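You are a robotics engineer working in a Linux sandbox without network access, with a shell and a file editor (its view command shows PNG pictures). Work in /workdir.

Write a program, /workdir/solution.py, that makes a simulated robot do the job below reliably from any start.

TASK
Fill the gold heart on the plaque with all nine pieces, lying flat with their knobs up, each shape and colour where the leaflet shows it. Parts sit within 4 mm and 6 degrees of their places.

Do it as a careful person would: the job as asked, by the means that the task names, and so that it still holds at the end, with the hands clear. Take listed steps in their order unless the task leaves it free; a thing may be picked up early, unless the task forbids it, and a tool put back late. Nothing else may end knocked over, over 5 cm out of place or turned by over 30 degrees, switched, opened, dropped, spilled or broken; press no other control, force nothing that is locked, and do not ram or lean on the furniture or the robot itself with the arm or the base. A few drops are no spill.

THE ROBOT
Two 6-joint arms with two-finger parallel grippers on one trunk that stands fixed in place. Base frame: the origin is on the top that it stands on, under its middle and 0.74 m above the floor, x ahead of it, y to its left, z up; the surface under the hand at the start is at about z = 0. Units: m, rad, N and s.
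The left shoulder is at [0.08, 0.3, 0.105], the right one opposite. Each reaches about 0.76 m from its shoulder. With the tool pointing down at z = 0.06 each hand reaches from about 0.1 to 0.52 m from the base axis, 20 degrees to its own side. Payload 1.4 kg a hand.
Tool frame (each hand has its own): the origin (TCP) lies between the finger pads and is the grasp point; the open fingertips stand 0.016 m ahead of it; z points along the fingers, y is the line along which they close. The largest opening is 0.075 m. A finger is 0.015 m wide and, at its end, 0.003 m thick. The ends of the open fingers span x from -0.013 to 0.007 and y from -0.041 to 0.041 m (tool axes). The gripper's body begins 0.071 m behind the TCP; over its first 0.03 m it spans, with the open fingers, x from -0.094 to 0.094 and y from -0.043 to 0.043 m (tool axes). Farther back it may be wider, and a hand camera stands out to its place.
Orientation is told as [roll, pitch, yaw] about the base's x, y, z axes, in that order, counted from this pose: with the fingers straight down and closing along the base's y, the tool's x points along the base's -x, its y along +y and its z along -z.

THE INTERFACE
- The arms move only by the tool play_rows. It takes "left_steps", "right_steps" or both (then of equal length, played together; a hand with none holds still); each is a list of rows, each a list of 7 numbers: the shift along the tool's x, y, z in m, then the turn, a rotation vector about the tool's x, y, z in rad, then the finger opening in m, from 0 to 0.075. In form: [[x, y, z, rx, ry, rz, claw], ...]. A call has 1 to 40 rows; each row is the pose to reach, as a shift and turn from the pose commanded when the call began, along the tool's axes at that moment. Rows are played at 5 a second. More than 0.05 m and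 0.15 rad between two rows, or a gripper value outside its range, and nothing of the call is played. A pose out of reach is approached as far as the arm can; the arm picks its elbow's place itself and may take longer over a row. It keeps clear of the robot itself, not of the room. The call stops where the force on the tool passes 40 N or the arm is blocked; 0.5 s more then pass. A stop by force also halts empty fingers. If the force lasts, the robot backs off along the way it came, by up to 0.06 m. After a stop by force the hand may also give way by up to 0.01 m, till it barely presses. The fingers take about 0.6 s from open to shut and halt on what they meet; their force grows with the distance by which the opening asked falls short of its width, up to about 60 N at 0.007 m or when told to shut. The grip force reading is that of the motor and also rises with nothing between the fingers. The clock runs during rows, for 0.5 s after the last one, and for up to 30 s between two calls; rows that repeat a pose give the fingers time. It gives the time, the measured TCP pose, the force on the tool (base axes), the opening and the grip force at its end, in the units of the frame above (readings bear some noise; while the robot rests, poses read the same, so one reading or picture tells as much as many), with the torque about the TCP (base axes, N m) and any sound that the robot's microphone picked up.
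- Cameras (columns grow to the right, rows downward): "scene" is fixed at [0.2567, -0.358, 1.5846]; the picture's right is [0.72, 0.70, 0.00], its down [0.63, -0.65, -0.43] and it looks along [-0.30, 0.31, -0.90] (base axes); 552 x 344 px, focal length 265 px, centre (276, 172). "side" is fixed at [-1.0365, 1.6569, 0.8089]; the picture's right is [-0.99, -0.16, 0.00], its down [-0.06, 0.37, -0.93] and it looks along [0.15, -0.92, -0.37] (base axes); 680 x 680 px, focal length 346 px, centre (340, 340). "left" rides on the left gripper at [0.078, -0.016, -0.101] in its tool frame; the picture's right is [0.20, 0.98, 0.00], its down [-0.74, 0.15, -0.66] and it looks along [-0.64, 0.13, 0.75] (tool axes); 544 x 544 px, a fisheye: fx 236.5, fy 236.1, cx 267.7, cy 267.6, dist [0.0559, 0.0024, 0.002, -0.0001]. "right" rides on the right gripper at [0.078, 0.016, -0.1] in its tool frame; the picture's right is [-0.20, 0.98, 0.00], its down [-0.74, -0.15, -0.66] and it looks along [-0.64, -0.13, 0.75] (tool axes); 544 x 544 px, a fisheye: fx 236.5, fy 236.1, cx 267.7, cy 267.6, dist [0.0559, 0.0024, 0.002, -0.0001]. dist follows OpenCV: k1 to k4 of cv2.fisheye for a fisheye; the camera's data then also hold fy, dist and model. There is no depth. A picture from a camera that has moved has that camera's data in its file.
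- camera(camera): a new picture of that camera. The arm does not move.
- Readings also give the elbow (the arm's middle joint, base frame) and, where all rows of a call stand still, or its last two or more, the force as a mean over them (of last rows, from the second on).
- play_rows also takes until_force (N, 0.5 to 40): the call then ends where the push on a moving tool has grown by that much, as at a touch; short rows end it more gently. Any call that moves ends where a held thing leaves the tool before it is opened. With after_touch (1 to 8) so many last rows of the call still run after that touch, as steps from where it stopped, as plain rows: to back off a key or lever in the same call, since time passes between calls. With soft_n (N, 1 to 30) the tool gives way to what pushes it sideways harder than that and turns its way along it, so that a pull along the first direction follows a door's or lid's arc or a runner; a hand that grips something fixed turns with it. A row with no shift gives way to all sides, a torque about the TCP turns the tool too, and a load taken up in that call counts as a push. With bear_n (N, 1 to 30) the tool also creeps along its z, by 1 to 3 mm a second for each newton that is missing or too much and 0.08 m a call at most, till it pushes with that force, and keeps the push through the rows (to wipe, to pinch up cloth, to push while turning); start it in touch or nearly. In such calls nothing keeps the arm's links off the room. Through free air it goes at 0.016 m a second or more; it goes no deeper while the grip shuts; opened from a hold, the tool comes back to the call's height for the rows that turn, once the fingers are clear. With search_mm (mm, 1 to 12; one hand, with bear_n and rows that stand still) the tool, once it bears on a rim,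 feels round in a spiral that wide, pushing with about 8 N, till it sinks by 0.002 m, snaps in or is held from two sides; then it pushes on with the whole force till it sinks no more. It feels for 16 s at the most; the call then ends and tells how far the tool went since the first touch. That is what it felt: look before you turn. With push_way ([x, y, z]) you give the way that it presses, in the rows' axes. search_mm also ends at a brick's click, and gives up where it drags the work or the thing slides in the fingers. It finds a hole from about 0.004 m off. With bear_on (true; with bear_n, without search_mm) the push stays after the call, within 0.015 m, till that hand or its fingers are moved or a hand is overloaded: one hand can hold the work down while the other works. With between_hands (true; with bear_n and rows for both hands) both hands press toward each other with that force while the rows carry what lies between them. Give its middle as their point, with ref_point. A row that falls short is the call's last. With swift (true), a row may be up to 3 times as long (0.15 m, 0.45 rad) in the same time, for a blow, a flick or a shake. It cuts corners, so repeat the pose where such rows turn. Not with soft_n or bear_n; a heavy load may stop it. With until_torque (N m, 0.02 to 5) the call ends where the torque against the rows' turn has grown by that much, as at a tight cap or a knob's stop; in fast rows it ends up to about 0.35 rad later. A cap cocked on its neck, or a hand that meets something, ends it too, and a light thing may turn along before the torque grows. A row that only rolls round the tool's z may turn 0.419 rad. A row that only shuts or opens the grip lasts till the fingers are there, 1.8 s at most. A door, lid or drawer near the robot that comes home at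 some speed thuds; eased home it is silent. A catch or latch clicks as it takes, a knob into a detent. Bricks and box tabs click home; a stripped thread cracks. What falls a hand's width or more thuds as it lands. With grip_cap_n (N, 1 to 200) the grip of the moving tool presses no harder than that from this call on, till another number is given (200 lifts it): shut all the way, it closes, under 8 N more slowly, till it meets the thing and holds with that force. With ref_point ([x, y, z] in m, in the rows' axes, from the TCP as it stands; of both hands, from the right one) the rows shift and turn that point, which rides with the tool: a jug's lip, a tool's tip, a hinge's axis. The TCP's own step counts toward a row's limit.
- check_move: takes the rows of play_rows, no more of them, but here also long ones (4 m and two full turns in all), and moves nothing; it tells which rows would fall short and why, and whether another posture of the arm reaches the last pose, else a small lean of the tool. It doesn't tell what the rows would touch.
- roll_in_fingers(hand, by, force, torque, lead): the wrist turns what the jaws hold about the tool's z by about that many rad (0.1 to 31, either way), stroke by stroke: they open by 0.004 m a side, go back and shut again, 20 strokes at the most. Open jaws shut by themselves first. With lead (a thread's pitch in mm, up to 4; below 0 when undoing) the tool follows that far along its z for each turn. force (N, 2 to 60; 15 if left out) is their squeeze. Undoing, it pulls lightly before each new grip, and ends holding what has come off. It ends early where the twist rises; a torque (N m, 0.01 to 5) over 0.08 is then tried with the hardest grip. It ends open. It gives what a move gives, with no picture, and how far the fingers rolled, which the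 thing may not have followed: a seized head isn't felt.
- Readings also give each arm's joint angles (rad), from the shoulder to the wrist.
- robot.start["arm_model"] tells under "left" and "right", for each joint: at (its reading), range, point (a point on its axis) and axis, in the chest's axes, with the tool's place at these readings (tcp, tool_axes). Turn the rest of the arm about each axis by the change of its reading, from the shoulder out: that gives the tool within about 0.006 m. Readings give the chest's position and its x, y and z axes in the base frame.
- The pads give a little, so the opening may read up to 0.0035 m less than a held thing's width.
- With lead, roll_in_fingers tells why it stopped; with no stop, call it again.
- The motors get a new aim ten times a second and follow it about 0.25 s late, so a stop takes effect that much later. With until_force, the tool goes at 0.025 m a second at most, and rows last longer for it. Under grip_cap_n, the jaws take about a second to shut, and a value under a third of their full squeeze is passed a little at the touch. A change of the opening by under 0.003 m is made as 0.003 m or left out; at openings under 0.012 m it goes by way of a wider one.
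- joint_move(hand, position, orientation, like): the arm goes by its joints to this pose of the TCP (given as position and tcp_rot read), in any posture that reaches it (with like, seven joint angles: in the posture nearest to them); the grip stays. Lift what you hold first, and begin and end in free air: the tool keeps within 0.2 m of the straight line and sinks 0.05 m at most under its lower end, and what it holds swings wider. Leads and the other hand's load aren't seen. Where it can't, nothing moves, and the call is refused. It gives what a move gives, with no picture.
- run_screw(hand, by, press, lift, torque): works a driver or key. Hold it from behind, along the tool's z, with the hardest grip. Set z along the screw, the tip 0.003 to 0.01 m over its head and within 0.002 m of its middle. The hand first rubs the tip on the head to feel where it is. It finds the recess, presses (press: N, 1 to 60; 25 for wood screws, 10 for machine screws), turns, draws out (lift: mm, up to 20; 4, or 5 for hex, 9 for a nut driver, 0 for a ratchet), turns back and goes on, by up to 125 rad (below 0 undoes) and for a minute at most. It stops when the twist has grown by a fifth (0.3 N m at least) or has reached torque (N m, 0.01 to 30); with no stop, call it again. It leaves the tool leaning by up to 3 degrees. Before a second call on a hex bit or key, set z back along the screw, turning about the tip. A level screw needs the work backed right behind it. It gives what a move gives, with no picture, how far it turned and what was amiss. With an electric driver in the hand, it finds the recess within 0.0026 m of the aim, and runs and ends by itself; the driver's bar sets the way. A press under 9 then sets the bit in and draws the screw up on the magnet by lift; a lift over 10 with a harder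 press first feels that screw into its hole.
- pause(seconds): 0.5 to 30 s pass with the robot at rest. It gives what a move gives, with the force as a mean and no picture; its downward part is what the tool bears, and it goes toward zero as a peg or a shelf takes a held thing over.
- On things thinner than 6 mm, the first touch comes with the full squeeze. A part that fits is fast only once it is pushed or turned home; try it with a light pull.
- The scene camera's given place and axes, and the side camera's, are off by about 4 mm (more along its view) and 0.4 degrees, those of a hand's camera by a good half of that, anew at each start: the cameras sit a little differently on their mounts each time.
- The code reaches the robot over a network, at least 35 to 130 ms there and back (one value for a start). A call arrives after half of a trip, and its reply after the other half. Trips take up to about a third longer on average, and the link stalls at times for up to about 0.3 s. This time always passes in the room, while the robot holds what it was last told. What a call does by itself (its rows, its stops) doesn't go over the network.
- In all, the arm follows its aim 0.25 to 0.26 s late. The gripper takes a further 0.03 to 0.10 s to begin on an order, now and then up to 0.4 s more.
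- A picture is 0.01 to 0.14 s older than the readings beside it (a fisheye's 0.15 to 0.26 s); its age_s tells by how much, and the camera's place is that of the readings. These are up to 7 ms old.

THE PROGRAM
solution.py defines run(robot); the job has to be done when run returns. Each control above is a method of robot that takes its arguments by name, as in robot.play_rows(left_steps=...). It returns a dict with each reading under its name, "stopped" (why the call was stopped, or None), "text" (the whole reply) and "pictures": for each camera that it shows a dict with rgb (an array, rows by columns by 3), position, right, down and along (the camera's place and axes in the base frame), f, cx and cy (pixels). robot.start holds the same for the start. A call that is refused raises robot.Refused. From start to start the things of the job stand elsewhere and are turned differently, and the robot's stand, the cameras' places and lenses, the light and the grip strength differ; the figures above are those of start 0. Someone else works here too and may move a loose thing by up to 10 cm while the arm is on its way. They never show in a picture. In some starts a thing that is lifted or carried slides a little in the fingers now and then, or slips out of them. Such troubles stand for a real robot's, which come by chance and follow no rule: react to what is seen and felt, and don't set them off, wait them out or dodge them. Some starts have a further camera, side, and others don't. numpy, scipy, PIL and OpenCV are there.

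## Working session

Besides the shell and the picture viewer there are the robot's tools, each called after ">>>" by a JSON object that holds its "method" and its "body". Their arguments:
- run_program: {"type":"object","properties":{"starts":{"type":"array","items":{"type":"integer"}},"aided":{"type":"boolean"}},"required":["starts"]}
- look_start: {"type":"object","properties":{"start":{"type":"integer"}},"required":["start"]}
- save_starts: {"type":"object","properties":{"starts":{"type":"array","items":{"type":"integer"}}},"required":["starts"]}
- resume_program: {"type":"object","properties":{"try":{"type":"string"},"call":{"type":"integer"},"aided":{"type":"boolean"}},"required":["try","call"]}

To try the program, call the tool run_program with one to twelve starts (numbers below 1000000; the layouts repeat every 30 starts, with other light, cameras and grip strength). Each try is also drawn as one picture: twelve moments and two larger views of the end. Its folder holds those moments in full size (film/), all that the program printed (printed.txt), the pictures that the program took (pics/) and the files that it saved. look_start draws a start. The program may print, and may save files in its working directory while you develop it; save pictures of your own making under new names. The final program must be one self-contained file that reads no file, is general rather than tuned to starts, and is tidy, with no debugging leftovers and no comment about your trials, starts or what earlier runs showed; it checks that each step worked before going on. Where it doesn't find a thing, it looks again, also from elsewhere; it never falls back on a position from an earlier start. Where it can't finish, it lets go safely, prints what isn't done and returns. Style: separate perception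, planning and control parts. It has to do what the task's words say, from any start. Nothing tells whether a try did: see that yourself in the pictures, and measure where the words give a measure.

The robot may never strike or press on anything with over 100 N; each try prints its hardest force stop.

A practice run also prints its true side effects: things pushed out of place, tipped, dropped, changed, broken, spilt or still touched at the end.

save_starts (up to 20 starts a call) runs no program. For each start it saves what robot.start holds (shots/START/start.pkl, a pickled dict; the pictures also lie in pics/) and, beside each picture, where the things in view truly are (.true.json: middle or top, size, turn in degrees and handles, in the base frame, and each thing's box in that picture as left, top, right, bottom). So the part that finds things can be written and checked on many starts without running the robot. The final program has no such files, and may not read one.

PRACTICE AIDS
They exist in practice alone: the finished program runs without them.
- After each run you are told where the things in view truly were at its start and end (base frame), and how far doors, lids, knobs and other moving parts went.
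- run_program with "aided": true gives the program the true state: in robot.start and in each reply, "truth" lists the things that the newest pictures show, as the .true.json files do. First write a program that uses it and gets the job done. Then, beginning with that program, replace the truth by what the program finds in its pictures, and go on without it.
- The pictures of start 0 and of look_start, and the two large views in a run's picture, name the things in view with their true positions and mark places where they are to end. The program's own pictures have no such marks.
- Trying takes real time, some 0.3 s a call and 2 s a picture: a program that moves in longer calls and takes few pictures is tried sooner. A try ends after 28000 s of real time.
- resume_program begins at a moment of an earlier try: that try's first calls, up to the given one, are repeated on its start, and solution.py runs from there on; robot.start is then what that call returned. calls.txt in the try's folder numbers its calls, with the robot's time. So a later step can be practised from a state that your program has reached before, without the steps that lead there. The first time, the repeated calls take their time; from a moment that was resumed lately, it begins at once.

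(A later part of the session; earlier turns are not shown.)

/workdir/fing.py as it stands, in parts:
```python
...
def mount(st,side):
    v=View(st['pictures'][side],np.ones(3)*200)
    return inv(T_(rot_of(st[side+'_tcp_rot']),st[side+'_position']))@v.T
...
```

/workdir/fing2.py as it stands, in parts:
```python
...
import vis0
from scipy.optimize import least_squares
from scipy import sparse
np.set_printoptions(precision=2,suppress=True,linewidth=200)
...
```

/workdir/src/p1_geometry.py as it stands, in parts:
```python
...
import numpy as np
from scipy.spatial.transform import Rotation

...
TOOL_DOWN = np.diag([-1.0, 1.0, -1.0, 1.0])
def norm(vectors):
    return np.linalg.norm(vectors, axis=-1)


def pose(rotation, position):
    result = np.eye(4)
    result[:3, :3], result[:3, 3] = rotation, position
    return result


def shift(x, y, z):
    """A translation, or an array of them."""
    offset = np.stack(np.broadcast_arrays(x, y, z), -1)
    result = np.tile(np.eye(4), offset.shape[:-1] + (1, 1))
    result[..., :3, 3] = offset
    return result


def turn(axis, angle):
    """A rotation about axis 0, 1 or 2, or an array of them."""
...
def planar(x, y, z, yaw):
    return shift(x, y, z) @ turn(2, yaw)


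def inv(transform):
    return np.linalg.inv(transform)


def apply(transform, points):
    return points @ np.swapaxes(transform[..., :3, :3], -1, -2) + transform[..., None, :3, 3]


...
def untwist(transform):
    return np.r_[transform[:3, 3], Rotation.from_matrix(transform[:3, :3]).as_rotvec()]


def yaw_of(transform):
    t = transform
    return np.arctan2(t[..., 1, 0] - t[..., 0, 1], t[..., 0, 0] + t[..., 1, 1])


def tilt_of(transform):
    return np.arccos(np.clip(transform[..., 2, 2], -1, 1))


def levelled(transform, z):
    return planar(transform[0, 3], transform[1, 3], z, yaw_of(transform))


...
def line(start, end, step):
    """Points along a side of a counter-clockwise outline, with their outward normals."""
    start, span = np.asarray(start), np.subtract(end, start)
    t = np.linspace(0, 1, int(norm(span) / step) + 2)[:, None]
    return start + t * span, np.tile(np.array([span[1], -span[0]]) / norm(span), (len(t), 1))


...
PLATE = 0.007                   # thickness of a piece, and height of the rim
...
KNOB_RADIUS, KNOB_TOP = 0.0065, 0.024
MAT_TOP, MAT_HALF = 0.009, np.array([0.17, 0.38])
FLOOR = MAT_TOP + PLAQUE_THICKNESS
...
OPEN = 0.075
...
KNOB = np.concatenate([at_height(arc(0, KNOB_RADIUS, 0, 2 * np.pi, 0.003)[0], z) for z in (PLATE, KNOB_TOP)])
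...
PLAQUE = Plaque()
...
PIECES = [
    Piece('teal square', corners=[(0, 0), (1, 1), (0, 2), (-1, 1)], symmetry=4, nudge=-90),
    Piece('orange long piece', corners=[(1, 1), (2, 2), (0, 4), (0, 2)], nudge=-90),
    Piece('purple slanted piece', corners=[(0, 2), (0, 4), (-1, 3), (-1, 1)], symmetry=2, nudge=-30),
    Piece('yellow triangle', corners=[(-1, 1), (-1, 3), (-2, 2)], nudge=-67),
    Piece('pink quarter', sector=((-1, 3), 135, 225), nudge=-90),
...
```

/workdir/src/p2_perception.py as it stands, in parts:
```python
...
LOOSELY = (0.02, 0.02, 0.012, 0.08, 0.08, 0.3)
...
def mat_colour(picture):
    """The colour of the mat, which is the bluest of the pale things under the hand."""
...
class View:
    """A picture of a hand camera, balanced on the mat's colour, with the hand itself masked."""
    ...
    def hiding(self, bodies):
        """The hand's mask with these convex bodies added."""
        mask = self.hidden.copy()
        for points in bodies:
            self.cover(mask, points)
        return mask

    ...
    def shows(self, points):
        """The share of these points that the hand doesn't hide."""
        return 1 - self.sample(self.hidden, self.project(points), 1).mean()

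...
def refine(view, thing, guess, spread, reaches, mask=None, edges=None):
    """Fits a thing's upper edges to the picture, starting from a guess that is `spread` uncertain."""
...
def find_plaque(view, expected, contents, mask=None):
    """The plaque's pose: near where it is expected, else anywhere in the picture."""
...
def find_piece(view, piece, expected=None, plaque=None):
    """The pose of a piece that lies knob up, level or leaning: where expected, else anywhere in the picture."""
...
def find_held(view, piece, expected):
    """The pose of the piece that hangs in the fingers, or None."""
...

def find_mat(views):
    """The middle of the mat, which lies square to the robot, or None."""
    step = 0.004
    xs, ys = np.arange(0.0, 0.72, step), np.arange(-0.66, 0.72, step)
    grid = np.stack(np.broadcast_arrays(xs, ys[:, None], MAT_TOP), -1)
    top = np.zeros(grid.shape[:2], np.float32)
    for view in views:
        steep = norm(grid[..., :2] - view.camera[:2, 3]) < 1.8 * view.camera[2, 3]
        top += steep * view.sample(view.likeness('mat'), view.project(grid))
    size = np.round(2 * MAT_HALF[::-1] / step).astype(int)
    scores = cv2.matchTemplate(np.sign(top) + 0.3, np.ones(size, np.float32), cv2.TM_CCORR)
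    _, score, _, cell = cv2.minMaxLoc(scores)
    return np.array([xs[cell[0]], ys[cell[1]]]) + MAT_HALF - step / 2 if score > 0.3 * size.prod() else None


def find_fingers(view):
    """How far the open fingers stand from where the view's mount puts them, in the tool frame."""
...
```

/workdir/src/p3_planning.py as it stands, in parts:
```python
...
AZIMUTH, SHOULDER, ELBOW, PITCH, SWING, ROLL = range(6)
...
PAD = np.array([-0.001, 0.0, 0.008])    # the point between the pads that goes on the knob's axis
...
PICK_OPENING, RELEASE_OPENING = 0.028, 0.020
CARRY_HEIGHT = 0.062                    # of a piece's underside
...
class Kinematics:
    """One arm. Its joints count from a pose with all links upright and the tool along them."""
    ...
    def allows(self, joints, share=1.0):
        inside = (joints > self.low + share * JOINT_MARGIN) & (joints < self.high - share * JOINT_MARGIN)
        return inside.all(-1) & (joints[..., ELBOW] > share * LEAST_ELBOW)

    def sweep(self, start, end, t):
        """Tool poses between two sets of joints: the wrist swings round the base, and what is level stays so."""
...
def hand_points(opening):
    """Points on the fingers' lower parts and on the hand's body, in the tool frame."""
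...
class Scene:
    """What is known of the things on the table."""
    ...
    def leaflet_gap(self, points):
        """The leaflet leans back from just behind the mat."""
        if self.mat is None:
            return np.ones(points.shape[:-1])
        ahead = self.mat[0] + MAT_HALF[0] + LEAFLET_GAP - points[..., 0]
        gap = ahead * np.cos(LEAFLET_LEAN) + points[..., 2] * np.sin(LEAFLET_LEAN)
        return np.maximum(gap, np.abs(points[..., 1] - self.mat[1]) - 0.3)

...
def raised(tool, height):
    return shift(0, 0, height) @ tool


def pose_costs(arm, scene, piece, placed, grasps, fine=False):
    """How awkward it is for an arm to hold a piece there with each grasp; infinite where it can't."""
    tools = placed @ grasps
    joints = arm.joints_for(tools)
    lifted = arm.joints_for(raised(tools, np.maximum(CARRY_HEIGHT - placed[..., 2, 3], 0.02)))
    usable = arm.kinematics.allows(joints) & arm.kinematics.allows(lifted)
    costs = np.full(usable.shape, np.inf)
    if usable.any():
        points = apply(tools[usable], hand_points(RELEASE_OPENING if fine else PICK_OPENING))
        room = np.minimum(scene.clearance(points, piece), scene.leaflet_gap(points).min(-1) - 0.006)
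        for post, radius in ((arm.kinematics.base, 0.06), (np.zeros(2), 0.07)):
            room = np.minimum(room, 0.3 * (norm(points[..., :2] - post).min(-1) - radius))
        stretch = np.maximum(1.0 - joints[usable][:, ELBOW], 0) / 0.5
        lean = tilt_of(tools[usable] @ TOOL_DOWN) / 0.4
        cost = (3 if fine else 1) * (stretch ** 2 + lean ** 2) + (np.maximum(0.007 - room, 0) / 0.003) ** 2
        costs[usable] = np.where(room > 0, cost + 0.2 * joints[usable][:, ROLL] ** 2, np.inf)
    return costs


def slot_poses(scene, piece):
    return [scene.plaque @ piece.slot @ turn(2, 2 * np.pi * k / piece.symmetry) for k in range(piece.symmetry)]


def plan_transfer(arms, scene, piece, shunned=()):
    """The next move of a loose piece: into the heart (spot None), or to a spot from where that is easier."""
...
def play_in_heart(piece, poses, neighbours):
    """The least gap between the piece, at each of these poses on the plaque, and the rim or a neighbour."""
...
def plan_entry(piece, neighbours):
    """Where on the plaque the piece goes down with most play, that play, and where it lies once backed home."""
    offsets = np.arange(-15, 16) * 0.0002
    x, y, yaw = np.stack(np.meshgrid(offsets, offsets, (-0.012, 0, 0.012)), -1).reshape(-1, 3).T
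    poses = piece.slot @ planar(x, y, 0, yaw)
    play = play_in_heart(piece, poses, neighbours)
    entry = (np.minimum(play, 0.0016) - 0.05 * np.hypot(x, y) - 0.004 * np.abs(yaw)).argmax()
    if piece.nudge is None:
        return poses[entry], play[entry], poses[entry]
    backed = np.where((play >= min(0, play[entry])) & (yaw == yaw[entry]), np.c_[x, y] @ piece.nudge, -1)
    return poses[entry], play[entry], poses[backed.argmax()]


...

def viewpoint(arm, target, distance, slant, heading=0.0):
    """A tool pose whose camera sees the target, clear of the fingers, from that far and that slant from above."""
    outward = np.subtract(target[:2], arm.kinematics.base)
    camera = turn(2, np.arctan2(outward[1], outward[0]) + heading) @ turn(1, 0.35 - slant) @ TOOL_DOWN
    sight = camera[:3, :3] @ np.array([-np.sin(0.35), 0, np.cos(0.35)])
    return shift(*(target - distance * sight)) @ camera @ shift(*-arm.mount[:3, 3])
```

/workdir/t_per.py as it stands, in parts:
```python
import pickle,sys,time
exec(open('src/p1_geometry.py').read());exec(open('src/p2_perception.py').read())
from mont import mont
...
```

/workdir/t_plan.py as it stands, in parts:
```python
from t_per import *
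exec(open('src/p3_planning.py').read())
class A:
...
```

```bash
cd /workdir && python3 - <<'E'
s=open('src/p3_planning.py').read()
a=s.index('def viewpoint')
s=s[:a]+'''def viewpoint(arm, scene, target, distance, heading=0.0):
    """A tool pose whose camera sees the target clear of the fingers, as steeply as the arm allows; or None."""
    outward = np.subtract(target[:2], arm.kinematics.base)
    bearing = np.arctan2(outward[1], outward[0])
    leans, turns = np.meshgrid(np.arange(0, 0.75, 0.05), heading * np.linspace(1, 0, 5))
    tools = turn(2, bearing) @ turn(1, -leans.ravel()) @ turn(2, turns.ravel()) @ TOOL_DOWN
    sight = tools[:, :3, :3] @ np.array([-np.sin(0.25), 0, np.cos(0.25)])
    tools = shift(*(target - distance * sight).T) @ tools @ shift(*-arm.mount[:3, 3])
    points = apply(tools, hand_points(OPEN))
    joints = arm.joints_for(tools)
    usable = arm.kinematics.allows(joints) & (joints[:, ELBOW] > 0.6) & (points[..., 2].min(1) > 0.065)
    usable &= (scene.leaflet_gap(points).min(1) > 0.03) & (post_gap(arm, points) > 0.01)
    return tools[usable.argmax()] if usable.any() else None


def calibrate(arms, sightings):
    """Sets the arms' joint zeros so that all sightings show one level plaque at its known height."""
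    def misses(x):
        plaque = inv(planar(x[12], x[13], FLOOR, x[14]))
        zeros = dict(zip(arms, x[:12].reshape(2, 6)))
        poses = [plaque @ arms[side].kinematics.tool(joints + zeros[side]) @ seen for side, joints, seen in sightings]
        noise = (0.002, 0.002, 0.001, 0.004, 0.004, 0.01)
        return np.concatenate([untwist(placed) / noise for placed in poses] + [x[:12] / 0.035])

    side, joints, seen = sightings[-1]
    last = arms[side].kinematics.tool(joints) @ seen
    x = np.r_[np.zeros(12), last[:2, 3], yaw_of(last)]
    for loss in ('soft_l1', 'cauchy'):
        x = least_squares(misses, x, loss=loss, f_scale=2.0, x_scale=0.01).x
    for arm, zeros in zip(arms.values(), x[:12].reshape(2, 6)):
        arm.zeros = zeros


'''
s=s.replace('''        for post, radius in ((arm.kinematics.base, 0.06), (np.zeros(2), 0.07)):
            room = np.minimum(room, 0.3 * (norm(points[..., :2] - post).min(-1) - radius))
''','''        room = np.minimum(room, 0.3 * post_gap(arm, points))
''')
s=s.replace('''def pose_costs(''','''def post_gap(arm, points):
    """For each set of points, how near it comes to the arm's own foot or to the trunk."""
    return np.minimum(norm(points[..., :2] - arm.kinematics.base) - 0.06, norm(points[..., :2]) - 0.07).min(-1)


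def pose_costs(''')
s=s.replace("(-0.012, 0, 0.012)), -1)","(0,) if piece.nudge is not None else (-0.01, 0, 0.01)), -1)")
open('src/p3_planning.py','w').write(s)
s=open('src/p1_geometry.py').read()
s=s.replace("from scipy.spatial","from scipy.optimize import least_squares\nfrom scipy.spatial")
open('src/p1_geometry.py','w').write(s)
E
cat > src/p4_control.py <<'E'
# ======================================================================================
# Control
# ======================================================================================

Shot = namedtuple('Shot', 'picture joints opening')
FRICTION = np.array([0.005, 0.020, 0.014, 0.011, 0.013, 0.012])     # by how much each joint trails its command
BACK_OFF = np.array([0.007, -0.016, -0.014, 0.014, 0.012, 0.016])


class Halted(Exception):
    """An arm did not play all its rows."""


class Arm:
    """Moves an arm so that its joints, and not just their commands, end where they should."""

    def __init__(self, robot, side, scene):
        self.robot, self.side, self.scene = robot, side, scene
        self.kinematics = Kinematics(robot.start, side)
        self._read(robot.start)
        self.command, self.opening = self.joints, OPEN
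        self.zeros = np.zeros(6)
        self.lag = np.c_[np.zeros(6), FRICTION]     # per joint: steady offset and friction
        self.lag_doubt = np.square(FRICTION)[:, None, None] * np.diag([0.5, 0.1])
        picture = robot.start['pictures'][side]
        axes = Rotation.from_matrix(np.array([picture['right'], picture['down'], picture['along']]).T).as_matrix()
        self.mount = inv(self.tool()) @ pose(axes, picture['position'])
        self.grey = mat_colour(picture)

    def _read(self, reply):
        rotation = Rotation.from_euler('xyz', reply[self.side + '_tcp_rot']).as_matrix()
        self.joints = self.kinematics.joints(pose(rotation, reply[self.side + '_position']) @ TOOL_DOWN)
        self.width = reply[self.side + '_gripper_width']

    def tool(self, joints=None):
        return self.kinematics.tool((self.joints if joints is None else joints) + self.zeros)

    def joints_for(self, tool):
        return self.kinematics.joints(tool) - self.zeros

    def shoot(self):
        shot = Shot(self.robot.camera(camera=self.side)['pictures'][self.side], self.joints, self.width)
        if self.grey is None:
            self.grey = mat_colour(shot.picture)
        return shot

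    def view(self, shot=None):
        shot = shot or self.shoot()
        grey = np.full(3, 170.0) if self.grey is None else self.grey
        return View(shot.picture, grey, self.tool(shot.joints), self.mount, shot.opening)

    def _play(self, commands):
        steps = []
        for start, end in zip([self.command, *commands], commands):
            move = untwist(inv(self.kinematics.tool(start)) @ self.kinematics.tool(end))
            count = int(max(norm(move[:3]) / 0.04, norm(move[3:]) / 0.135, np.abs(end - start).max() / 0.25)) + 1
            steps += list(np.linspace(start, end, count + 1)[1:])
        for first in range(0, len(steps), 40):
            batch = np.array(steps[first:first + 40])
            moves = inv(self.kinematics.tool(self.command)) @ self.kinematics.tool(batch)
            rows = [[*untwist(move).tolist(), self.opening] for move in moves]
            reply = self.robot.play_rows(**{self.side + '_steps': rows})
            self._read(reply)
            self.command = batch[-1]
            trouble = reply['stopped'] or next((reply[key] for key in reply if 'out of reach' in key), None)
            if trouble:
                self.command = self.joints - self.lag[:, 0]
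                self.lag_doubt[:, 0, 0] += np.square(FRICTION)
                raise Halted(f'{self.side} arm: {trouble}')

    def follow(self, path, free=True):
        """Leads each moving joint by its friction. In free air, it learns from where the joints came to rest."""
        path = np.array(path)
        steps = np.diff(np.r_[[self.joints], path], axis=0)
        ways = np.clip(steps / 0.0003, -1, 1)
        commands = path - self.lag[:, 0] + ways * self.lag[:, 1]
        commands = np.clip(commands, self.kinematics.low + 0.01, self.kinematics.high - 0.01)
        commands[:, ELBOW] = np.maximum(commands[:, ELBOW], 0.1)
        start = self.joints
        self._play([*commands, commands[-1], commands[-1]])
        self.lag_doubt += (np.square(FRICTION)[:, None, None] * np.diag([0.1, 0.03])
                           * min(norm(self.joints - start) + 0.02, 1))
        if free:
            last_run = np.abs((steps * np.cumprod((ways * ways[-1] > 0)[::-1], 0)[::-1]).sum(0))
            for joint in np.flatnonzero((last_run > 0.7 * FRICTION) & (np.abs(ways[-1]) == 1)):
                self._learn(joint, ways[-1, joint])

    def _learn(self, joint, way):
        effect, doubt = np.array([1, -way]), self.lag_doubt[joint]
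        gain = doubt @ effect / (effect @ doubt @ effect + (0.12 * FRICTION[joint]) ** 2)
        self.lag[joint] += gain * (self.joints[joint] - self.command[joint] - effect @ self.lag[joint])
        self.lag[joint, 1] = np.clip(self.lag[joint, 1], 0.4 * FRICTION[joint], 2 * FRICTION[joint])
        doubt -= np.outer(gain, effect @ doubt)

    def _leg(self, start, end, pace, load):
        """Joints along the way from one pose to the next, kept off the leaflet."""
        tools = self.kinematics.tool(np.array([start, end]))
        span = max(norm(tools[1, :3, 3] - tools[0, :3, 3]) / pace, np.abs(end - start).max() / (4 * pace))
        t = np.linspace(0, 1, int(span) + 3)
        tools = self.kinematics.sweep(start + self.zeros, end + self.zeros, t + 0.4 * t * (1 - t) * (2 * t - 1))
        gap = self.scene.leaflet_gap(apply(tools, np.r_[hand_points(self.opening), load])).min(1)
        wanted = np.minimum(0.03, min(gap[0], gap[-1]) + 0.2 * np.minimum(t, 1 - t))
        return list(self.joints_for(shift(-1.2 * np.maximum(wanted - gap, 0), 0, 0) @ tools)[1:])

    def glide(self, tools, pace=0.008, load=np.zeros((0, 3)), free=True):
        """Goes through these tool poses at `pace` metres a row."""
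        ends = [self.joints] + [self.joints_for(tool) for tool in tools]
        self.follow([q for start, end in zip(ends, ends[1:]) for q in self._leg(start, end, pace, load)], free)

    def travel(self, goal, load=np.zeros((0, 3))):
        """Rises till the hand and its load (points in the tool frame) clear all knobs, and crosses to the goal."""
        def cleared(tool):
            lowest = apply(tool, np.r_[hand_points(self.opening), load])[:, 2].min()
            return raised(tool, max(CARRY_HEIGHT - lowest, 0))

        stops = [self.tool(), cleared(self.tool()), cleared(goal)]
        stops = [stop for last, stop in zip(stops, stops[1:]) if np.abs(stop - last).max() > 0.004]
        if stops and np.abs(stops[-1] - goal).max() <= 0.004:
            stops.pop()
        self.glide(stops + [goal], 0.025, load)

    def settle(self, goal, which=slice(None)):
        """Backs the chosen joints off and brings them to the goal, always from the same side."""
        end, away = self.joints.copy(), np.zeros(6)
        end[which], away[which] = goal[which], BACK_OFF[which]
        self.follow([(self.joints + end) / 2 + away / 2] + [end + share * away for share in (1, 0.66, 0.33, 0)])

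    def shoulder_arc(self, joints, height):
        """The joints after the shoulder alone has raised the tool by that much."""
        result = joints.copy()
        goal = self.tool(joints)[2, 3] + height
        for _ in range(3):
            position = self.tool(result)[:3, 3]
            lever = norm(position[:2] - self.kinematics.base) - self.kinematics.shoulder[0]
            result[SHOULDER] += (position[2] - goal) / lever
        return result

    def dip(self, height, rows):
        """Raises or lowers the tool with the shoulder alone, which keeps it truest to its line."""
        self.follow(np.linspace(self.joints, self.shoulder_arc(self.joints, height), rows + 1)[1:], free=False)

    def set_fingers(self, opening):
        """Relaxes the joints where they stand, and opens or shuts the fingers."""
        self.opening = opening
        self.follow([self.joints] * 3, free=False)

    def holds_knob(self):
        return 2 * KNOB_RADIUS - 0.005 < self.width < 2 * KNOB_RADIUS + 0.003 and self.opening == 0


E
cat > src/p5_task.py <<'E'
# ======================================================================================
# The job
# ======================================================================================

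HOVER = 0.006           # above the rim, for the last lining up
LOOK_DISTANCE = 0.235


class Setback(Exception):
    """A step did not work; the job goes on from what is seen next."""


def note(*words):
    """Progress report."""
    print(*words)


class Job:
    def __init__(self, robot):
        self.scene = Scene()
        self.arms = {side: Arm(robot, side, self.scene) for side in ('left', 'right')}
        self.parked = set()
        self.shunned = []

    # ---- Looking around

    def overview(self, arm, outward):
        """A high pose near the arm's foot that looks over the table, turned that far toward the arm's own side."""
        azimuth = outward * np.sign(arm.kinematics.base[1])
        return planar(*arm.kinematics.base, 0, azimuth) @ shift(0.26, 0, 0.2) @ turn(1, -0.5) @ TOOL_DOWN

    def park(self, arm):
        if arm.side not in self.parked:
            arm.opening = OPEN
            arm.travel(self.overview(arm, 0.3))
            self.parked.add(arm.side)

    def use(self, side):
        """The arm of that side, with the other one out of its way."""
        self.park(self.arms['right' if side == 'left' else 'left'])
        self.parked.discard(side)
        return self.arms[side]

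    def look_at(self, arm, target, heading=0.0, distance=LOOK_DISTANCE):
        tool = viewpoint(arm, self.scene, target, distance, heading)
        if tool is None:
            return None
        self.use(arm.side)
        arm.opening = OPEN
        arm.travel(tool)
        return arm.shoot()

    def survey(self):
        """Calibrates the arms and their cameras, and finds the mat, the plaque and the pieces."""
        scene, shots, sightings = self.scene, [], []

        def sight(arm, shot):
            shots.append((arm, shot))
            view = arm.view(shot)
            fit = find_plaque(view, scene.plaque, {})
            if fit:
                scene.plaque = levelled(fit.pose, FLOOR)
                sightings.append((arm.side, shot.joints, inv(view.tool) @ fit.pose))

        def map_mat():
            mat = find_mat([arm.view(shot) for arm, shot in shots])
            scene.mat = scene.mat if mat is None else mat

        for arm in self.arms.values():
            taken = []
            for outward in (-0.75, -0.25, 0.3):
                arm.travel(self.overview(arm, outward))
                taken.append(arm.shoot())
            self.parked.add(arm.side)
            offsets = [offset for offset in (find_fingers(arm.view(shot)) for shot in taken) if offset is not None]
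            if offsets:
                arm.mount = shift(*-np.median(offsets, 0)) @ arm.mount
            for shot in taken:
                sight(arm, shot)
        map_mat()
        if scene.plaque is None:
            self.search(PLAQUE)
        for arm in self.arms.values():
            for heading in (-1.0, 0.0, 1.0):
                shot = self.look_at(arm, scene.plaque[:3, 3], heading)
                if shot:
                    sight(arm, shot)
        if sightings:
            calibrate(self.arms, sightings)
        map_mat()
        if scene.mat is None:
            raise Setback('the mat was not found')
        best = {}
        for arm, shot in shots:
            view = arm.view(shot)
            self.see_plaque(view)
            for piece in PIECES:
                fit = find_piece(view, piece, None, scene.plaque)
                merit = fit and fit.quality + 0.3 * fit.seen - norm(fit.pose[:3, 3] - view.camera[:3, 3])
                if fit and merit > best.get(piece, -1):
                    best[piece], scene.loose[piece] = merit, at_rest(fit.pose)

    def search(self, thing):
        """Looks over the whole table, starting near where the thing was last, till it is found."""
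        scene = self.scene
        last = self.last_seen.get(thing, shift(0.35, 0, 0))[:3, 3]
        targets = [np.array([x, y, MAT_TOP]) for x in (0.2, 0.33, 0.46) for y in np.arange(-0.45, 0.56, 0.2)]
        targets = [np.r_[last[:2], MAT_TOP]] * 2 + sorted(targets, key=lambda target: norm(target - last))
        for number, target in enumerate(targets):
            for arm in sorted(self.arms.values(), key=lambda arm: norm(target[:2] - arm.kinematics.base)):
                shot = self.look_at(arm, target, (0.0, 0.9, -0.9)[number % 3])
                if shot:
                    view = arm.view(shot)
                    found = self.see_plaque(view)
                    if thing is not PLAQUE:
                        self.see_loose(view)
                        found = thing in scene.loose
                    if found:
                        return
                    break
        raise Setback(f'the {thing.name} was not found')

    last_seen = {}

    def see_plaque(self, view, mask=None):
        """Updates the plaque from a view; gives its pose as that view has it, or None."""
        fit = find_plaque(view, self.scene.plaque, self.scene.seated, mask)
        if fit:
            self.scene.plaque = self.last_seen[PLAQUE] = levelled(fit.pose, FLOOR)
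        return fit and fit.pose

    def see_loose(self, view, held=None):
        """Updates the loose pieces from a view, and forgets those that are no longer where they were."""
        scene = self.scene
        for piece in PIECES:
            if piece in scene.seated or piece is held:
                continue
            expected = scene.loose.get(piece)
            if expected is not None and not in_plain_view(view, piece, expected):
                continue
            fit = find_piece(view, piece, expected, scene.plaque)
            if fit:
                scene.loose[piece] = self.last_seen[piece] = at_rest(fit.pose)
            elif expected is not None:
                self.last_seen[piece] = scene.loose.pop(piece)

    def see_seated(self, view, plaque, mask):
        """Measures the pieces in the heart anew; gives those that show well."""
        knobs = [apply(plaque @ placed, KNOB) for placed in self.scene.seated.values()]
        mask = np.maximum(mask, view.hiding(knobs))
        measured = {}
        for piece, placed in self.scene.seated.items():
            fit = find_seated(view, piece, plaque @ placed, mask)
            if fit:
                measured[piece] = self.scene.seated[piece] = levelled(inv(plaque) @ fit.pose, 0)
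        return measured

    # ---- Taking a piece

    def pick(self, arm, piece, grasp):
        """Takes the piece by its knob and lifts it; gives its pose in the tool frame."""
        scene = self.scene
        planned = scene.loose[piece]
        arm.opening = OPEN
        arm.travel(raised(planned @ grasp, max(CARRY_HEIGHT - planned[2, 3] - 0.01, 0.03)))
        view = arm.view()
        self.see_loose(view, piece)
        fit = find_piece(view, piece, planned, scene.plaque)
        self.last_seen[piece] = scene.loose.pop(piece)
        if not fit:
            raise Setback(f'the {piece.name} is not where it was')
        placed = scene.loose[piece] = turned_like(piece, at_rest(fit.pose), planned)
        change = untwist(inv(planned) @ placed)
        if norm(change[:3]) > 0.02 or norm(change[3:]) > 0.15 or not usable(arm, scene, piece, placed, grasp):
            raise Setback(f'the {piece.name} needs another grasp')
        arm.opening = PICK_OPENING
        for attempt in range(4):
            arm.glide([placed @ shift(0, 0, height) @ grasp for height in ((0.006, 0) if attempt else (0.026, 0))],
                      0.005, free=False)
            view = arm.view()
            fit = refine(view, piece, placed, LOOSELY, (8, 5, 3, 2))
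            if fit.quality < 0.6 or fit.seen < 0.2:
                self.last_seen[piece] = scene.loose.pop(piece)
                raise Setback(f'the {piece.name} is not under the hand')
            placed = scene.loose[piece] = at_rest(fit.pose)
            miss = apply(inv(placed @ grasp) @ view.tool, PAD[None])[0] - PAD
            note('grasp miss', miss * 1e3)
            if abs(miss[0]) < 0.0025 and abs(miss[1]) < 0.0035 and -0.0025 < miss[2] < 0.0035:
                break
        arm.set_fingers(0.0)
        self.last_seen[piece] = scene.loose.pop(piece)
        if not arm.holds_knob():
            raise Setback(f'the fingers did not shut on the knob of the {piece.name}')
        grip = inv(view.tool) @ placed
        arm.glide([raised(arm.tool(), max(CARRY_HEIGHT - placed[2, 3], 0.03))], 0.012)
        return self.see_held(arm, arm.view(), piece, grip)

    def see_held(self, arm, view, piece, grip):
        self.last_seen[piece] = view.tool @ grip
        fit = arm.holds_knob() and find_held(view, piece, view.tool @ grip)
        if not fit:
            raise Setback(f'the {piece.name} is not in the fingers')
        return inv(view.tool) @ fit.pose

    # ---- Putting a piece down

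    def let_go(self, arm):
        arm.set_fingers(RELEASE_OPENING)
        arm.dip(0.02, 4)

    def put_down(self, arm, piece, grip, spot):
        """Lays the held piece on the mat."""
        load = apply(grip, piece.body)
        arm.travel(raised(spot, CARRY_HEIGHT - MAT_TOP) @ inv(grip), load)
        view = arm.view()
        grip = self.see_held(arm, view, piece, grip)
        arm.glide([raised(spot, height) @ inv(grip) for height in (0.02, -0.004)], 0.005, load, free=False)
        self.let_go(arm)
        self.scene.loose[piece] = spot

    def sight_over_heart(self, arm, piece, grip):
        """The plaque's pose and the grip, both from one new picture."""
        view = arm.view()
        grip = self.see_held(arm, view, piece, grip)
        mask = view.hiding([apply(view.tool @ grip, body) for body in (piece.body, KNOB)])
        plaque = self.see_plaque(view, mask)
        if plaque is None:
            raise Setback('the plaque is not where it was')
        return view, mask, plaque, grip

    def insert(self, arm, piece, grip):
        """Carries the held piece to its place in the heart, seats it and lets go."""
        scene = self.scene
        slots = slot_poses(scene, piece)
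        costs = [pose_costs(arm, scene, piece, slot, inv(grip)[None], True)[0] for slot in slots]
        grip = grip @ turn(2, -2 * np.pi * np.argmin(costs) / piece.symmetry)
        for _ in range(3):
            over = raised(scene.plaque @ piece.slot, CARRY_HEIGHT - FLOOR)
            arm.travel(over @ inv(grip), apply(grip, piece.body))
            view, mask, plaque, grip = self.sight_over_heart(arm, piece, grip)
            if norm((plaque @ piece.slot - over)[:2, 3]) < 0.015:
                break
        self.see_seated(view, plaque, mask)
        entry, play, home = plan_entry(piece, scene.seated)
        note('entry', untwist(inv(piece.slot) @ entry) * 1e3, 'play', play * 1e3)
        arm.glide([plaque @ raised(entry, height) @ inv(grip) for height in (0.028, PLATE + HOVER + 0.004)], 0.006)
        for attempt in range(4):
            plaque, grip = self.line_up(arm, piece, grip, entry, play)
            arm.dip(-(inv(plaque) @ arm.tool() @ grip)[2, 3] - 0.004, 8)
            _, _, plaque, grip = self.sight_over_heart(arm, piece, grip)
            placed = inv(plaque) @ arm.tool() @ grip
            note('down', untwist(inv(entry) @ placed) * 1e3)
            if placed[2, 3] < 0.003:
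                break
            arm.dip(HOVER + 0.003, 3)
        if piece.nudge is not None:
            goal = shift(*0.0015 * piece.nudge, placed[2, 3]) @ home
            arm.glide([plaque @ goal @ inv(grip)], 0.001, free=False)
            note('nudged', untwist(inv(home) @ inv(plaque) @ arm.tool() @ grip) * 1e3)
        self.let_go(arm)
        scene.seated[piece] = levelled(home, 0)
        arm.opening = OPEN
        arm.glide([raised(arm.tool(), 0.015)])
        view = arm.view()
        plaque = self.see_plaque(view)
        if plaque is not None:
            measured = self.see_seated(view, plaque, view.hidden)
            note('seated', {p.name: (untwist(inv(p.slot) @ m) * 1e3)[[0, 1, 5]] for p, m in measured.items()})

    def line_up(self, arm, piece, grip, entry, play):
        """Brings the held piece to where a dip of the shoulder takes it cleanly into its hole."""
        def play_at_rim():
            placed = inv(plaque) @ arm.tool() @ grip
            lowest = apply(placed, piece.body)[:, 2].min()
            crossing = inv(plaque) @ arm.tool(arm.shoulder_arc(arm.joints, PLATE - lowest)) @ grip
            note('   crossing', untwist(inv(entry) @ crossing) * 1e3, 'from', lowest * 1e3)
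            return play_in_heart(piece, levelled(crossing, 0), self.scene.seated) if lowest > PLATE + 0.001 else -1

        wanted = 0.5 * play
        for look in range(8):
            _, _, plaque, grip = self.sight_over_heart(arm, piece, grip)
            note('  look')
            if look and play_at_rim() > wanted - 0.0001:
                break
            flat = arm.joints_for(plaque @ raised(entry, PLATE) @ inv(grip))
            goal = arm.shoulder_arc(flat, HOVER)
            for _ in range(6):
                arm.settle(goal)
                if play_at_rim() > wanted:
                    break
            wanted *= 0.85
        return plaque, grip

    # ---- The whole

    def advance(self, piece):
        """One move of a piece toward its place."""
        if piece not in self.scene.loose:
            self.search(piece)
        plan = plan_transfer(self.arms, self.scene, piece, self.shunned)
        if plan is None:
            raise Setback(f'no hand can take the {piece.name}')
        note(piece.name, plan.side, 'spot', None if plan.spot is None else plan.spot[:2, 3], 'cost', plan.cost)
        arm = self.use(plan.side)
        grip = self.pick(arm, piece, plan.grasp)
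        if plan.spot is None:
            self.insert(arm, piece, grip)
        else:
            self.put_down(arm, piece, grip, plan.spot)

    def run(self):
        self.survey()
        for piece in PIECES:
            for _ in range(5):
                try:
                    self.advance(piece)
                except (Setback, Halted) as trouble:
                    note('SETBACK', trouble)
                    for arm in self.arms.values():
                        if arm.opening == 0:
                            self.let_go(arm)
                if piece in self.scene.seated:
                    break
        for arm in self.arms.values():
            self.park(arm)


def run(robot):
    Job(robot).run()
E
python3 - <<'E'
s=open('/workdir/src/p2_perception.py').read()
s=s.replace('''def find_mat(''','''def find_seated(view, piece, expected, mask):
    """The pose of a piece that lies flat on the plaque about where expected, or None."""
    fit = refine(view, piece, expected, (0.003, 0.003, 1e-5, 1e-4, 1e-4, 0.05), (4, 3, 2), mask)
    return fit if fit.quality > 0.7 and fit.seen > 0.45 else None


def in_plain_view(view, piece, placed):
    sight = placed[:3, 3] - view.camera[:3, 3]
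    return norm(sight) < 0.3 and sight[2] < -0.6 * norm(sight) and view.shows(apply(placed, piece.body * 1.2)) > 0.95


def at_rest(placed):
    """A measured pose, set level if it is nearly so."""
    return levelled(placed, placed[2, 3]) if tilt_of(placed) < 0.06 else placed


def turned_like(piece, placed, model):
    """Of the poses that look the same for this piece, the one nearest to the model."""
    period = 2 * np.pi / piece.symmetry
    return placed @ turn(2, period * np.round(yaw_of(inv(placed) @ model) / period))


def find_mat(''')
open('/workdir/src/p2_perception.py','w').write(s)
s=open('/workdir/src/p3_planning.py').read()
s=s.replace('''def slot_poses(''','''def usable(arm, scene, piece, placed, grasp, fine=False):
    return np.isfinite(pose_costs(arm, scene, piece, placed, grasp[None], fine)[0])


def slot_poses(''').replace("usable = arm","fits = arm").replace("usable &=","fits &=").replace("[usable","[fits").replace("usable.","fits.")
open('/workdir/src/p3_planning.py','w').write(s)
E
cat > src/dev.py <<'E'


# ---------------------------------------------------------------- development hooks
import pickle, time, traceback
np.set_printoptions(precision=1, suppress=True, linewidth=220)
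LOG = dict(shots=[], moves=[], events=[])
STATE = dict(calls=0, truth=None, time=0)


class Spy:
    def __init__(self, robot):
        self._robot, self.start, self.Refused = robot, robot.start, robot.Refused

    def __getattr__(self, name):
        def call(**kw):
            reply = getattr(self._robot, name)(**kw)
            STATE['calls'] += 1
            STATE['time'] = reply.get('time_s', STATE['time'])
            if reply.get('truth'):
                STATE['truth'] = reply['truth']
            if reply.get('stopped'):
                note('STOPPED', reply['text'][:400])
            return reply
        return call


def note(*words):
    print(f"[{STATE['calls']} p{len(LOG['shots'])} {STATE['time']:.0f}s]", *[round(float(w), 2) if isinstance(w, float) else w for w in words])


_shoot, _follow = Arm.shoot, Arm.follow


def shoot(self):
    shot = _shoot(self)
    picture = dict(shot.picture)
    del picture['rgb']
    scene = self.scene
    LOG['shots'].append(dict(side=self.side, picture=picture, joints=shot.joints, opening=shot.opening, zeros=self.zeros, mount=self.mount,
                             grey=self.grey, truth=STATE['truth'], call=STATE['calls'], plaque=scene.plaque,
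                             loose={p.name: t for p, t in scene.loose.items()}, seated={p.name: t for p, t in scene.seated.items()}))
    return shot


def follow(self, path, free=True):
    start, lag = self.joints, self.lag.copy()
    try:
        _follow(self, path, free)
    finally:
        LOG['moves'].append(dict(side=self.side, start=start, path=np.array(path), command=self.command, end=self.joints, lag=lag, free=free,
                                 call=STATE['calls'], width=self.width, opening=self.opening))


Arm.shoot, Arm.follow = shoot, follow
_see_held = Job.see_held


def see_held(self, arm, view, piece, grip):
    new = _see_held(self, arm, view, piece, grip)
    note('      held change', untwist(inv(grip) @ new) * 1e3)
    LOG['events'].append(('held', len(LOG['shots']) - 1, piece.name, new))
    return new


Job.see_held = see_held


def run(robot):
    began = time.time()
    job = Job(Spy(robot))
    try:
        job.run()
    except Exception:
        print(traceback.format_exc())
    note('zeros', [arm.zeros * 1e3 for arm in job.arms.values()], 'real', time.time() - began, 'cpu', time.process_time())
    LOG['start'] = {k: v for k, v in robot.start.items() if k != 'pictures'}
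    pickle.dump(LOG, open('log.pkl', 'wb'))
E
cat > build.sh <<'E'
#!/bin/bash
cd /workdir
cat src/p1_geometry.py src/p2_perception.py src/p3_planning.py src/p4_control.py src/p5_task.py > core.py
if [ "$1" = final ]; then cp core.py solution.py; else cat core.py src/dev.py $1 > solution.py; fi
python3 -m py_compile solution.py && wc -l solution.py
E
chmod +x build.sh; ./build.sh; python3 - <<'E'
import pickle,numpy as np
from core import *
np.set_printoptions(precision=2,suppress=True)
class R: start=pickle.load(open('shots/0/start.pkl','rb'))
j=Job(R)
for a in j.arms.values():
    for o in(-0.75,0.3):
        T=j.overview(a,o);q=a.joints_for(T);print(q,a.kinematics.allows(q),(T@a.mount)[:3,3])
    j.scene.mat=np.array([0.38,0.09])
    for tg in([0.417,0.1,0.022],[0.29,0.0,0.022],[0.2,0.3,0.01],[0.46,-0.05,0.01]):
      for h in(-1,0,1):
        T=viewpoint(a,j.scene,np.array(tg),0.235,h);print(tg,h,None if T is None else (a.joints_for(T),T[:3,3]))
E
```

```text
1451 solution.py
[-0.75 -0.3   1.57  1.37  0.    0.  ] True [0.15 0.19 0.25]
[ 0.3  -0.3   1.57  1.37  0.    0.  ] True [0.2  0.33 0.25]
[0.417, 0.1, 0.022] -1 (array([-0.62,  0.56,  0.75,  1.68, -0.02,  0.89]), array([0.42, 0.09, 0.15]))
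[0.417, 0.1, 0.022] 0 (array([-0.47,  0.54,  0.78,  1.62,  0.01,  0.04]), array([0.42, 0.12, 0.15]))
[0.417, 0.1, 0.022] 1 (array([-0.36,  0.52,  0.83,  1.7 ,  0.02, -0.85]), array([0.42, 0.13, 0.15]))
[0.29, 0.0, 0.022] -1 (array([-1.03,  0.5 ,  0.85,  1.69, -0.01,  0.89]), array([ 0.29, -0.01,  0.15]))
[0.29, 0.0, 0.022] 0 (array([-0.87,  0.47,  0.88,  1.64,  0.01,  0.04]), array([0.3 , 0.01, 0.15]))
[0.29, 0.0, 0.022] 1 (array([-0.75,  0.38,  1.03,  1.63,  0.02, -0.83]), array([0.3 , 0.03, 0.15]))
[0.2, 0.3, 0.01] -1 (array([-0.23, -0.3 ,  1.79,  1.65, -0.  ,  0.77]), array([0.22, 0.29, 0.14]))
[0.2, 0.3, 0.01] 0 None
[0.2, 0.3, 0.01] 1 None
[0.46, -0.05, 0.01] -1 (array([-0.81,  0.7 ,  0.62,  1.42, -0.04,  0.91]), array([ 0.43, -0.04,  0.14]))
[0.46, -0.05, 0.01] 0 (array([-0.68,  0.67,  0.68,  1.35,  0.02,  0.03]), array([ 0.44, -0.01,  0.13]))
[0.46, -0.05, 0.01] 1 (array([-0.58,  0.66,  0.72,  1.42,  0.05, -0.87]), array([0.44, 0.  , 0.13]))
[ 0.75 -0.3   1.57  1.37  0.    0.  ] True [ 0.15 -0.19  0.25]
[-0.3  -0.3   1.57  1.37  0.    0.  ] True [ 0.2  -0.33  0.25]
[0.417, 0.1, 0.022] -1 (array([ 0.7 ,  0.6 ,  0.79,  1.36, -0.05,  0.87]), array([0.4 , 0.04, 0.14]))
[0.417, 0.1, 0.022] 0 (array([ 0.81,  0.61,  0.75,  1.28, -0.02, -0.03]), array([0.4 , 0.06, 0.14]))
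[0.417, 0.1, 0.022] 1 (array([ 0.94,  0.63,  0.71,  1.35,  0.04, -0.91]), array([0.39, 0.08, 0.15]))
[0.29, 0.0, 0.022] -1 (array([ 0.75,  0.38,  1.03,  1.63, -0.02,  0.83]), array([ 0.3 , -0.03,  0.15]))
[0.29, 0.0, 0.022] 0 (array([ 0.88,  0.48,  0.87,  1.64, -0.01, -0.04]), array([ 0.3 , -0.01,  0.15]))
[0.29, 0.0, 0.022] 1 (array([ 1.03,  0.5 ,  0.85,  1.69,  0.01, -0.89]), array([0.29, 0.01, 0.15]))
[0.2, 0.3, 0.01] -1 (array([ 1.21,  0.73,  0.71,  1.16, -0.07,  0.89]), array([0.21, 0.23, 0.12]))
[0.2, 0.3, 0.01] 0 (array([ 1.31,  0.73,  0.68,  1.08, -0.02, -0.03]), array([0.2 , 0.24, 0.12]))
[0.2, 0.3, 0.01] 1 (array([ 1.43,  0.76,  0.63,  1.15,  0.05, -0.92]), array([0.18, 0.25, 0.13]))
[0.46, -0.05, 0.01] -1 (array([ 0.41,  0.65,  0.69,  1.61, -0.03,  0.86]), array([ 0.45, -0.09,  0.13]))
[0.46, -0.05, 0.01] 0 (array([ 0.52,  0.66,  0.65,  1.54, -0.01, -0.03]), array([ 0.45, -0.07,  0.14]))
[0.46, -0.05, 0.01] 1 (array([ 0.66,  0.69,  0.61,  1.6 ,  0.03, -0.9 ]), array([ 0.45, -0.05,  0.14]))
```

>>> {"method": "run_program", "body": {"starts": [28], "aided": true}}

```text
start 28: the program ran to its end; ended at 774 s after 409 calls; force stops 0; side effects: none; picture: runs/011_start28/film.png
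truly, at the start (base frame, m): heart plaque middle [0.289, 0.044, 0.019], turned -90.0 degrees; teal square piece middle [0.259, 0.344, 0.021], turned -70.0 degrees; orange long piece middle [0.476, -0.261, 0.021], turned -128.0 degrees; purple slanted piece middle [0.433, 0.341, 0.021], turned 136.0 degrees; yellow triangle piece middle [0.171, -0.139, 0.021], turned -132.0 degrees; red quarter piece middle [0.463, -0.054, 0.021], turned -133.0 degrees; pink quarter piece middle [0.223, 0.229, 0.021], turned 19.0 degrees; blue quarter piece middle [0.448, 0.168, 0.021], turned -113.0 degrees; green wedge piece middle [0.439, 0.245, 0.021], turned -18.0 degrees; pink wedge piece middle [0.481, 0.063, 0.021], turned -16.0 degrees; cardboard base middle [0.406, 0.531, 0.005], turned 85.0 degrees; heart mosaic project board middle [0.334, 0.044, 0.005], turned -90.0 degrees; heart mosaic leaflet middle [0.619, 0.044, 0.133], turned -90.0 degrees
truly, at the end (base frame, m): heart plaque middle [0.289, 0.044, 0.019], turned -90.0 degrees; teal square piece middle [0.248, 0.045, 0.034], turned 180.0 degrees; orange long piece middle [0.298, 0.011, 0.034], turned -90.0 degrees; purple slanted piece middle [0.299, 0.061, 0.034], turned 90.0 degrees; yellow triangle piece middle [0.171, -0.139, 0.021], turned -132.0 degrees; red quarter piece middle [0.34, 0.077, 0.034], turned -90.0 degrees; pink quarter piece middle [0.315, 0.102, 0.034], turned -90.0 degrees; blue quarter piece middle [0.314, -0.014, 0.034], turned -91.0 degrees; green wedge piece middle [0.34, -0.007, 0.034], turned -91.0 degrees; pink wedge piece middle [0.34, 0.027, 0.034], turned -92.0 degrees; cardboard base middle [0.406, 0.531, 0.005], turned 85.0 degrees; heart mosaic project board middle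 [0.334, 0.044, 0.005], turned -90.0 degrees
-0.  -6.3 -2.4 -4. ]
[348 p130 628s]   look
[348 p130 628s]    crossing [-0.7  0.6  7.3 -4.5 -3.9 -2.8] from 13.76
[349 p130 631s]    crossing [-0.8  0.3  7.1 -0.9  0.1  4.5] from 12.79
[350 p130 633s]    crossing [-0.1  1.7  7.2  5.5 -3.5  2.6] from 10.92
[351 p130 635s]    crossing [-1.  -0.4  7.1 -7.   5.  -1.6] from 12.67
[352 p130 637s]    crossing [-0.   1.4  7.2  0.6  1.1  4.6] from 14.59
[353 p130 639s]    crossing [-0.6  1.1  7.2  3.4  1.5  0.7] from 11.7
[354 p130 641s]    crossing [-0.6 -1.1  7.2 -1.1 -3.9  5.3] from 12.12
[355 p131 641s]       held change [  0.2  -0.1  -0.1 -16.9 -16.5 -12.7]
[355 p131 641s]   look
[355 p131 641s]    crossing [ -1.1  -0.5   7.6 -15.5 -21.5  -5.8] from 11.24
[356 p131 643s]    crossing [-0.6  0.4  7.2 -1.6  1.5 -2.5] from 13.91
[357 p131 645s]    crossing [-0.3  0.8  7.3  1.9  2.3 -0.3] from 13.62
[358 p131 648s]    crossing [-0.7 -1.1  7.1 -3.6  0.  -0.6] from 9.9
[359 p131 650s]    crossing [ 1.2  1.4  7.2  3.1 -3.1  1.5] from 13.36
[360 p131 652s]    crossing [-0.3  0.5  7.3  4.7  1.2  0.7] from 12.2
[361 p132 652s]       held change [-0.1 -0.1  0.1 -0.6  1.4  1.3]
[361 p132 652s]   look
[361 p132 652s]    crossing [-0.3  0.2  7.2  3.   1.6  2.6] from 12.52
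[363 p133 654s]       held change [  0.2  -0.2  -0.5 -15.8   6.4  -4. ]
[363 p133 654s] down [ -1.2  -1.5   3.4 -25.6  18.   -2.1]
[365 p133 661s] nudged [-0.9 -0.   5.1 -2.6 -0.1 -2. ]
[369 p134 666s] seated {'teal square': array([-0.7, -0.1, -2. ]), 'pink quarter': array([ 0.2, -0.4, -1.1]), 'red quarter': array([ 0.4,  1. , -5.4]), 'pink wedge': array([ 1.8,  0.4, -4.8])}
[369 p134 666s] green wedge left spot None cost 0.19
[373 p136 674s] grasp miss [-0.1 -0.5 -2.8]
[375 p137 676s] grasp miss [-2.3  1.  -2.6]
[377 p138 679s] grasp miss [-1.4  0.5 -1.8]
[380 p139 683s]       held change [ 0.5  0.8 -0.1  5.3 -3.1  7.1]
[382 p140 686s] SETBACK the green wedge is not in the fingers
[387 p141 699s] green wedge left spot None cost 0.6
[390 p142 709s] SETBACK the green wedge is not where it was
[393 p143 719s] green wedge left spot None cost 0.59
[396 p144 728s] SETBACK the green wedge is not where it was
[399 p145 739s] green wedge left spot None cost 0.58
[402 p146 748s] SETBACK the green wedge is not where it was
[405 p147 758s] green wedge left spot None cost 0.6
[408 p148 768s] SETBACK the green wedge is not where it was
[409 p148 774s] zeros [array([-8.2,  0.3, -8.6, 17.5, -5.5,  6.1]), array([-8.8,  4.9, -1.7, 51.1, 33.1, 51.8])] real 469.54 cpu 73.14
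```

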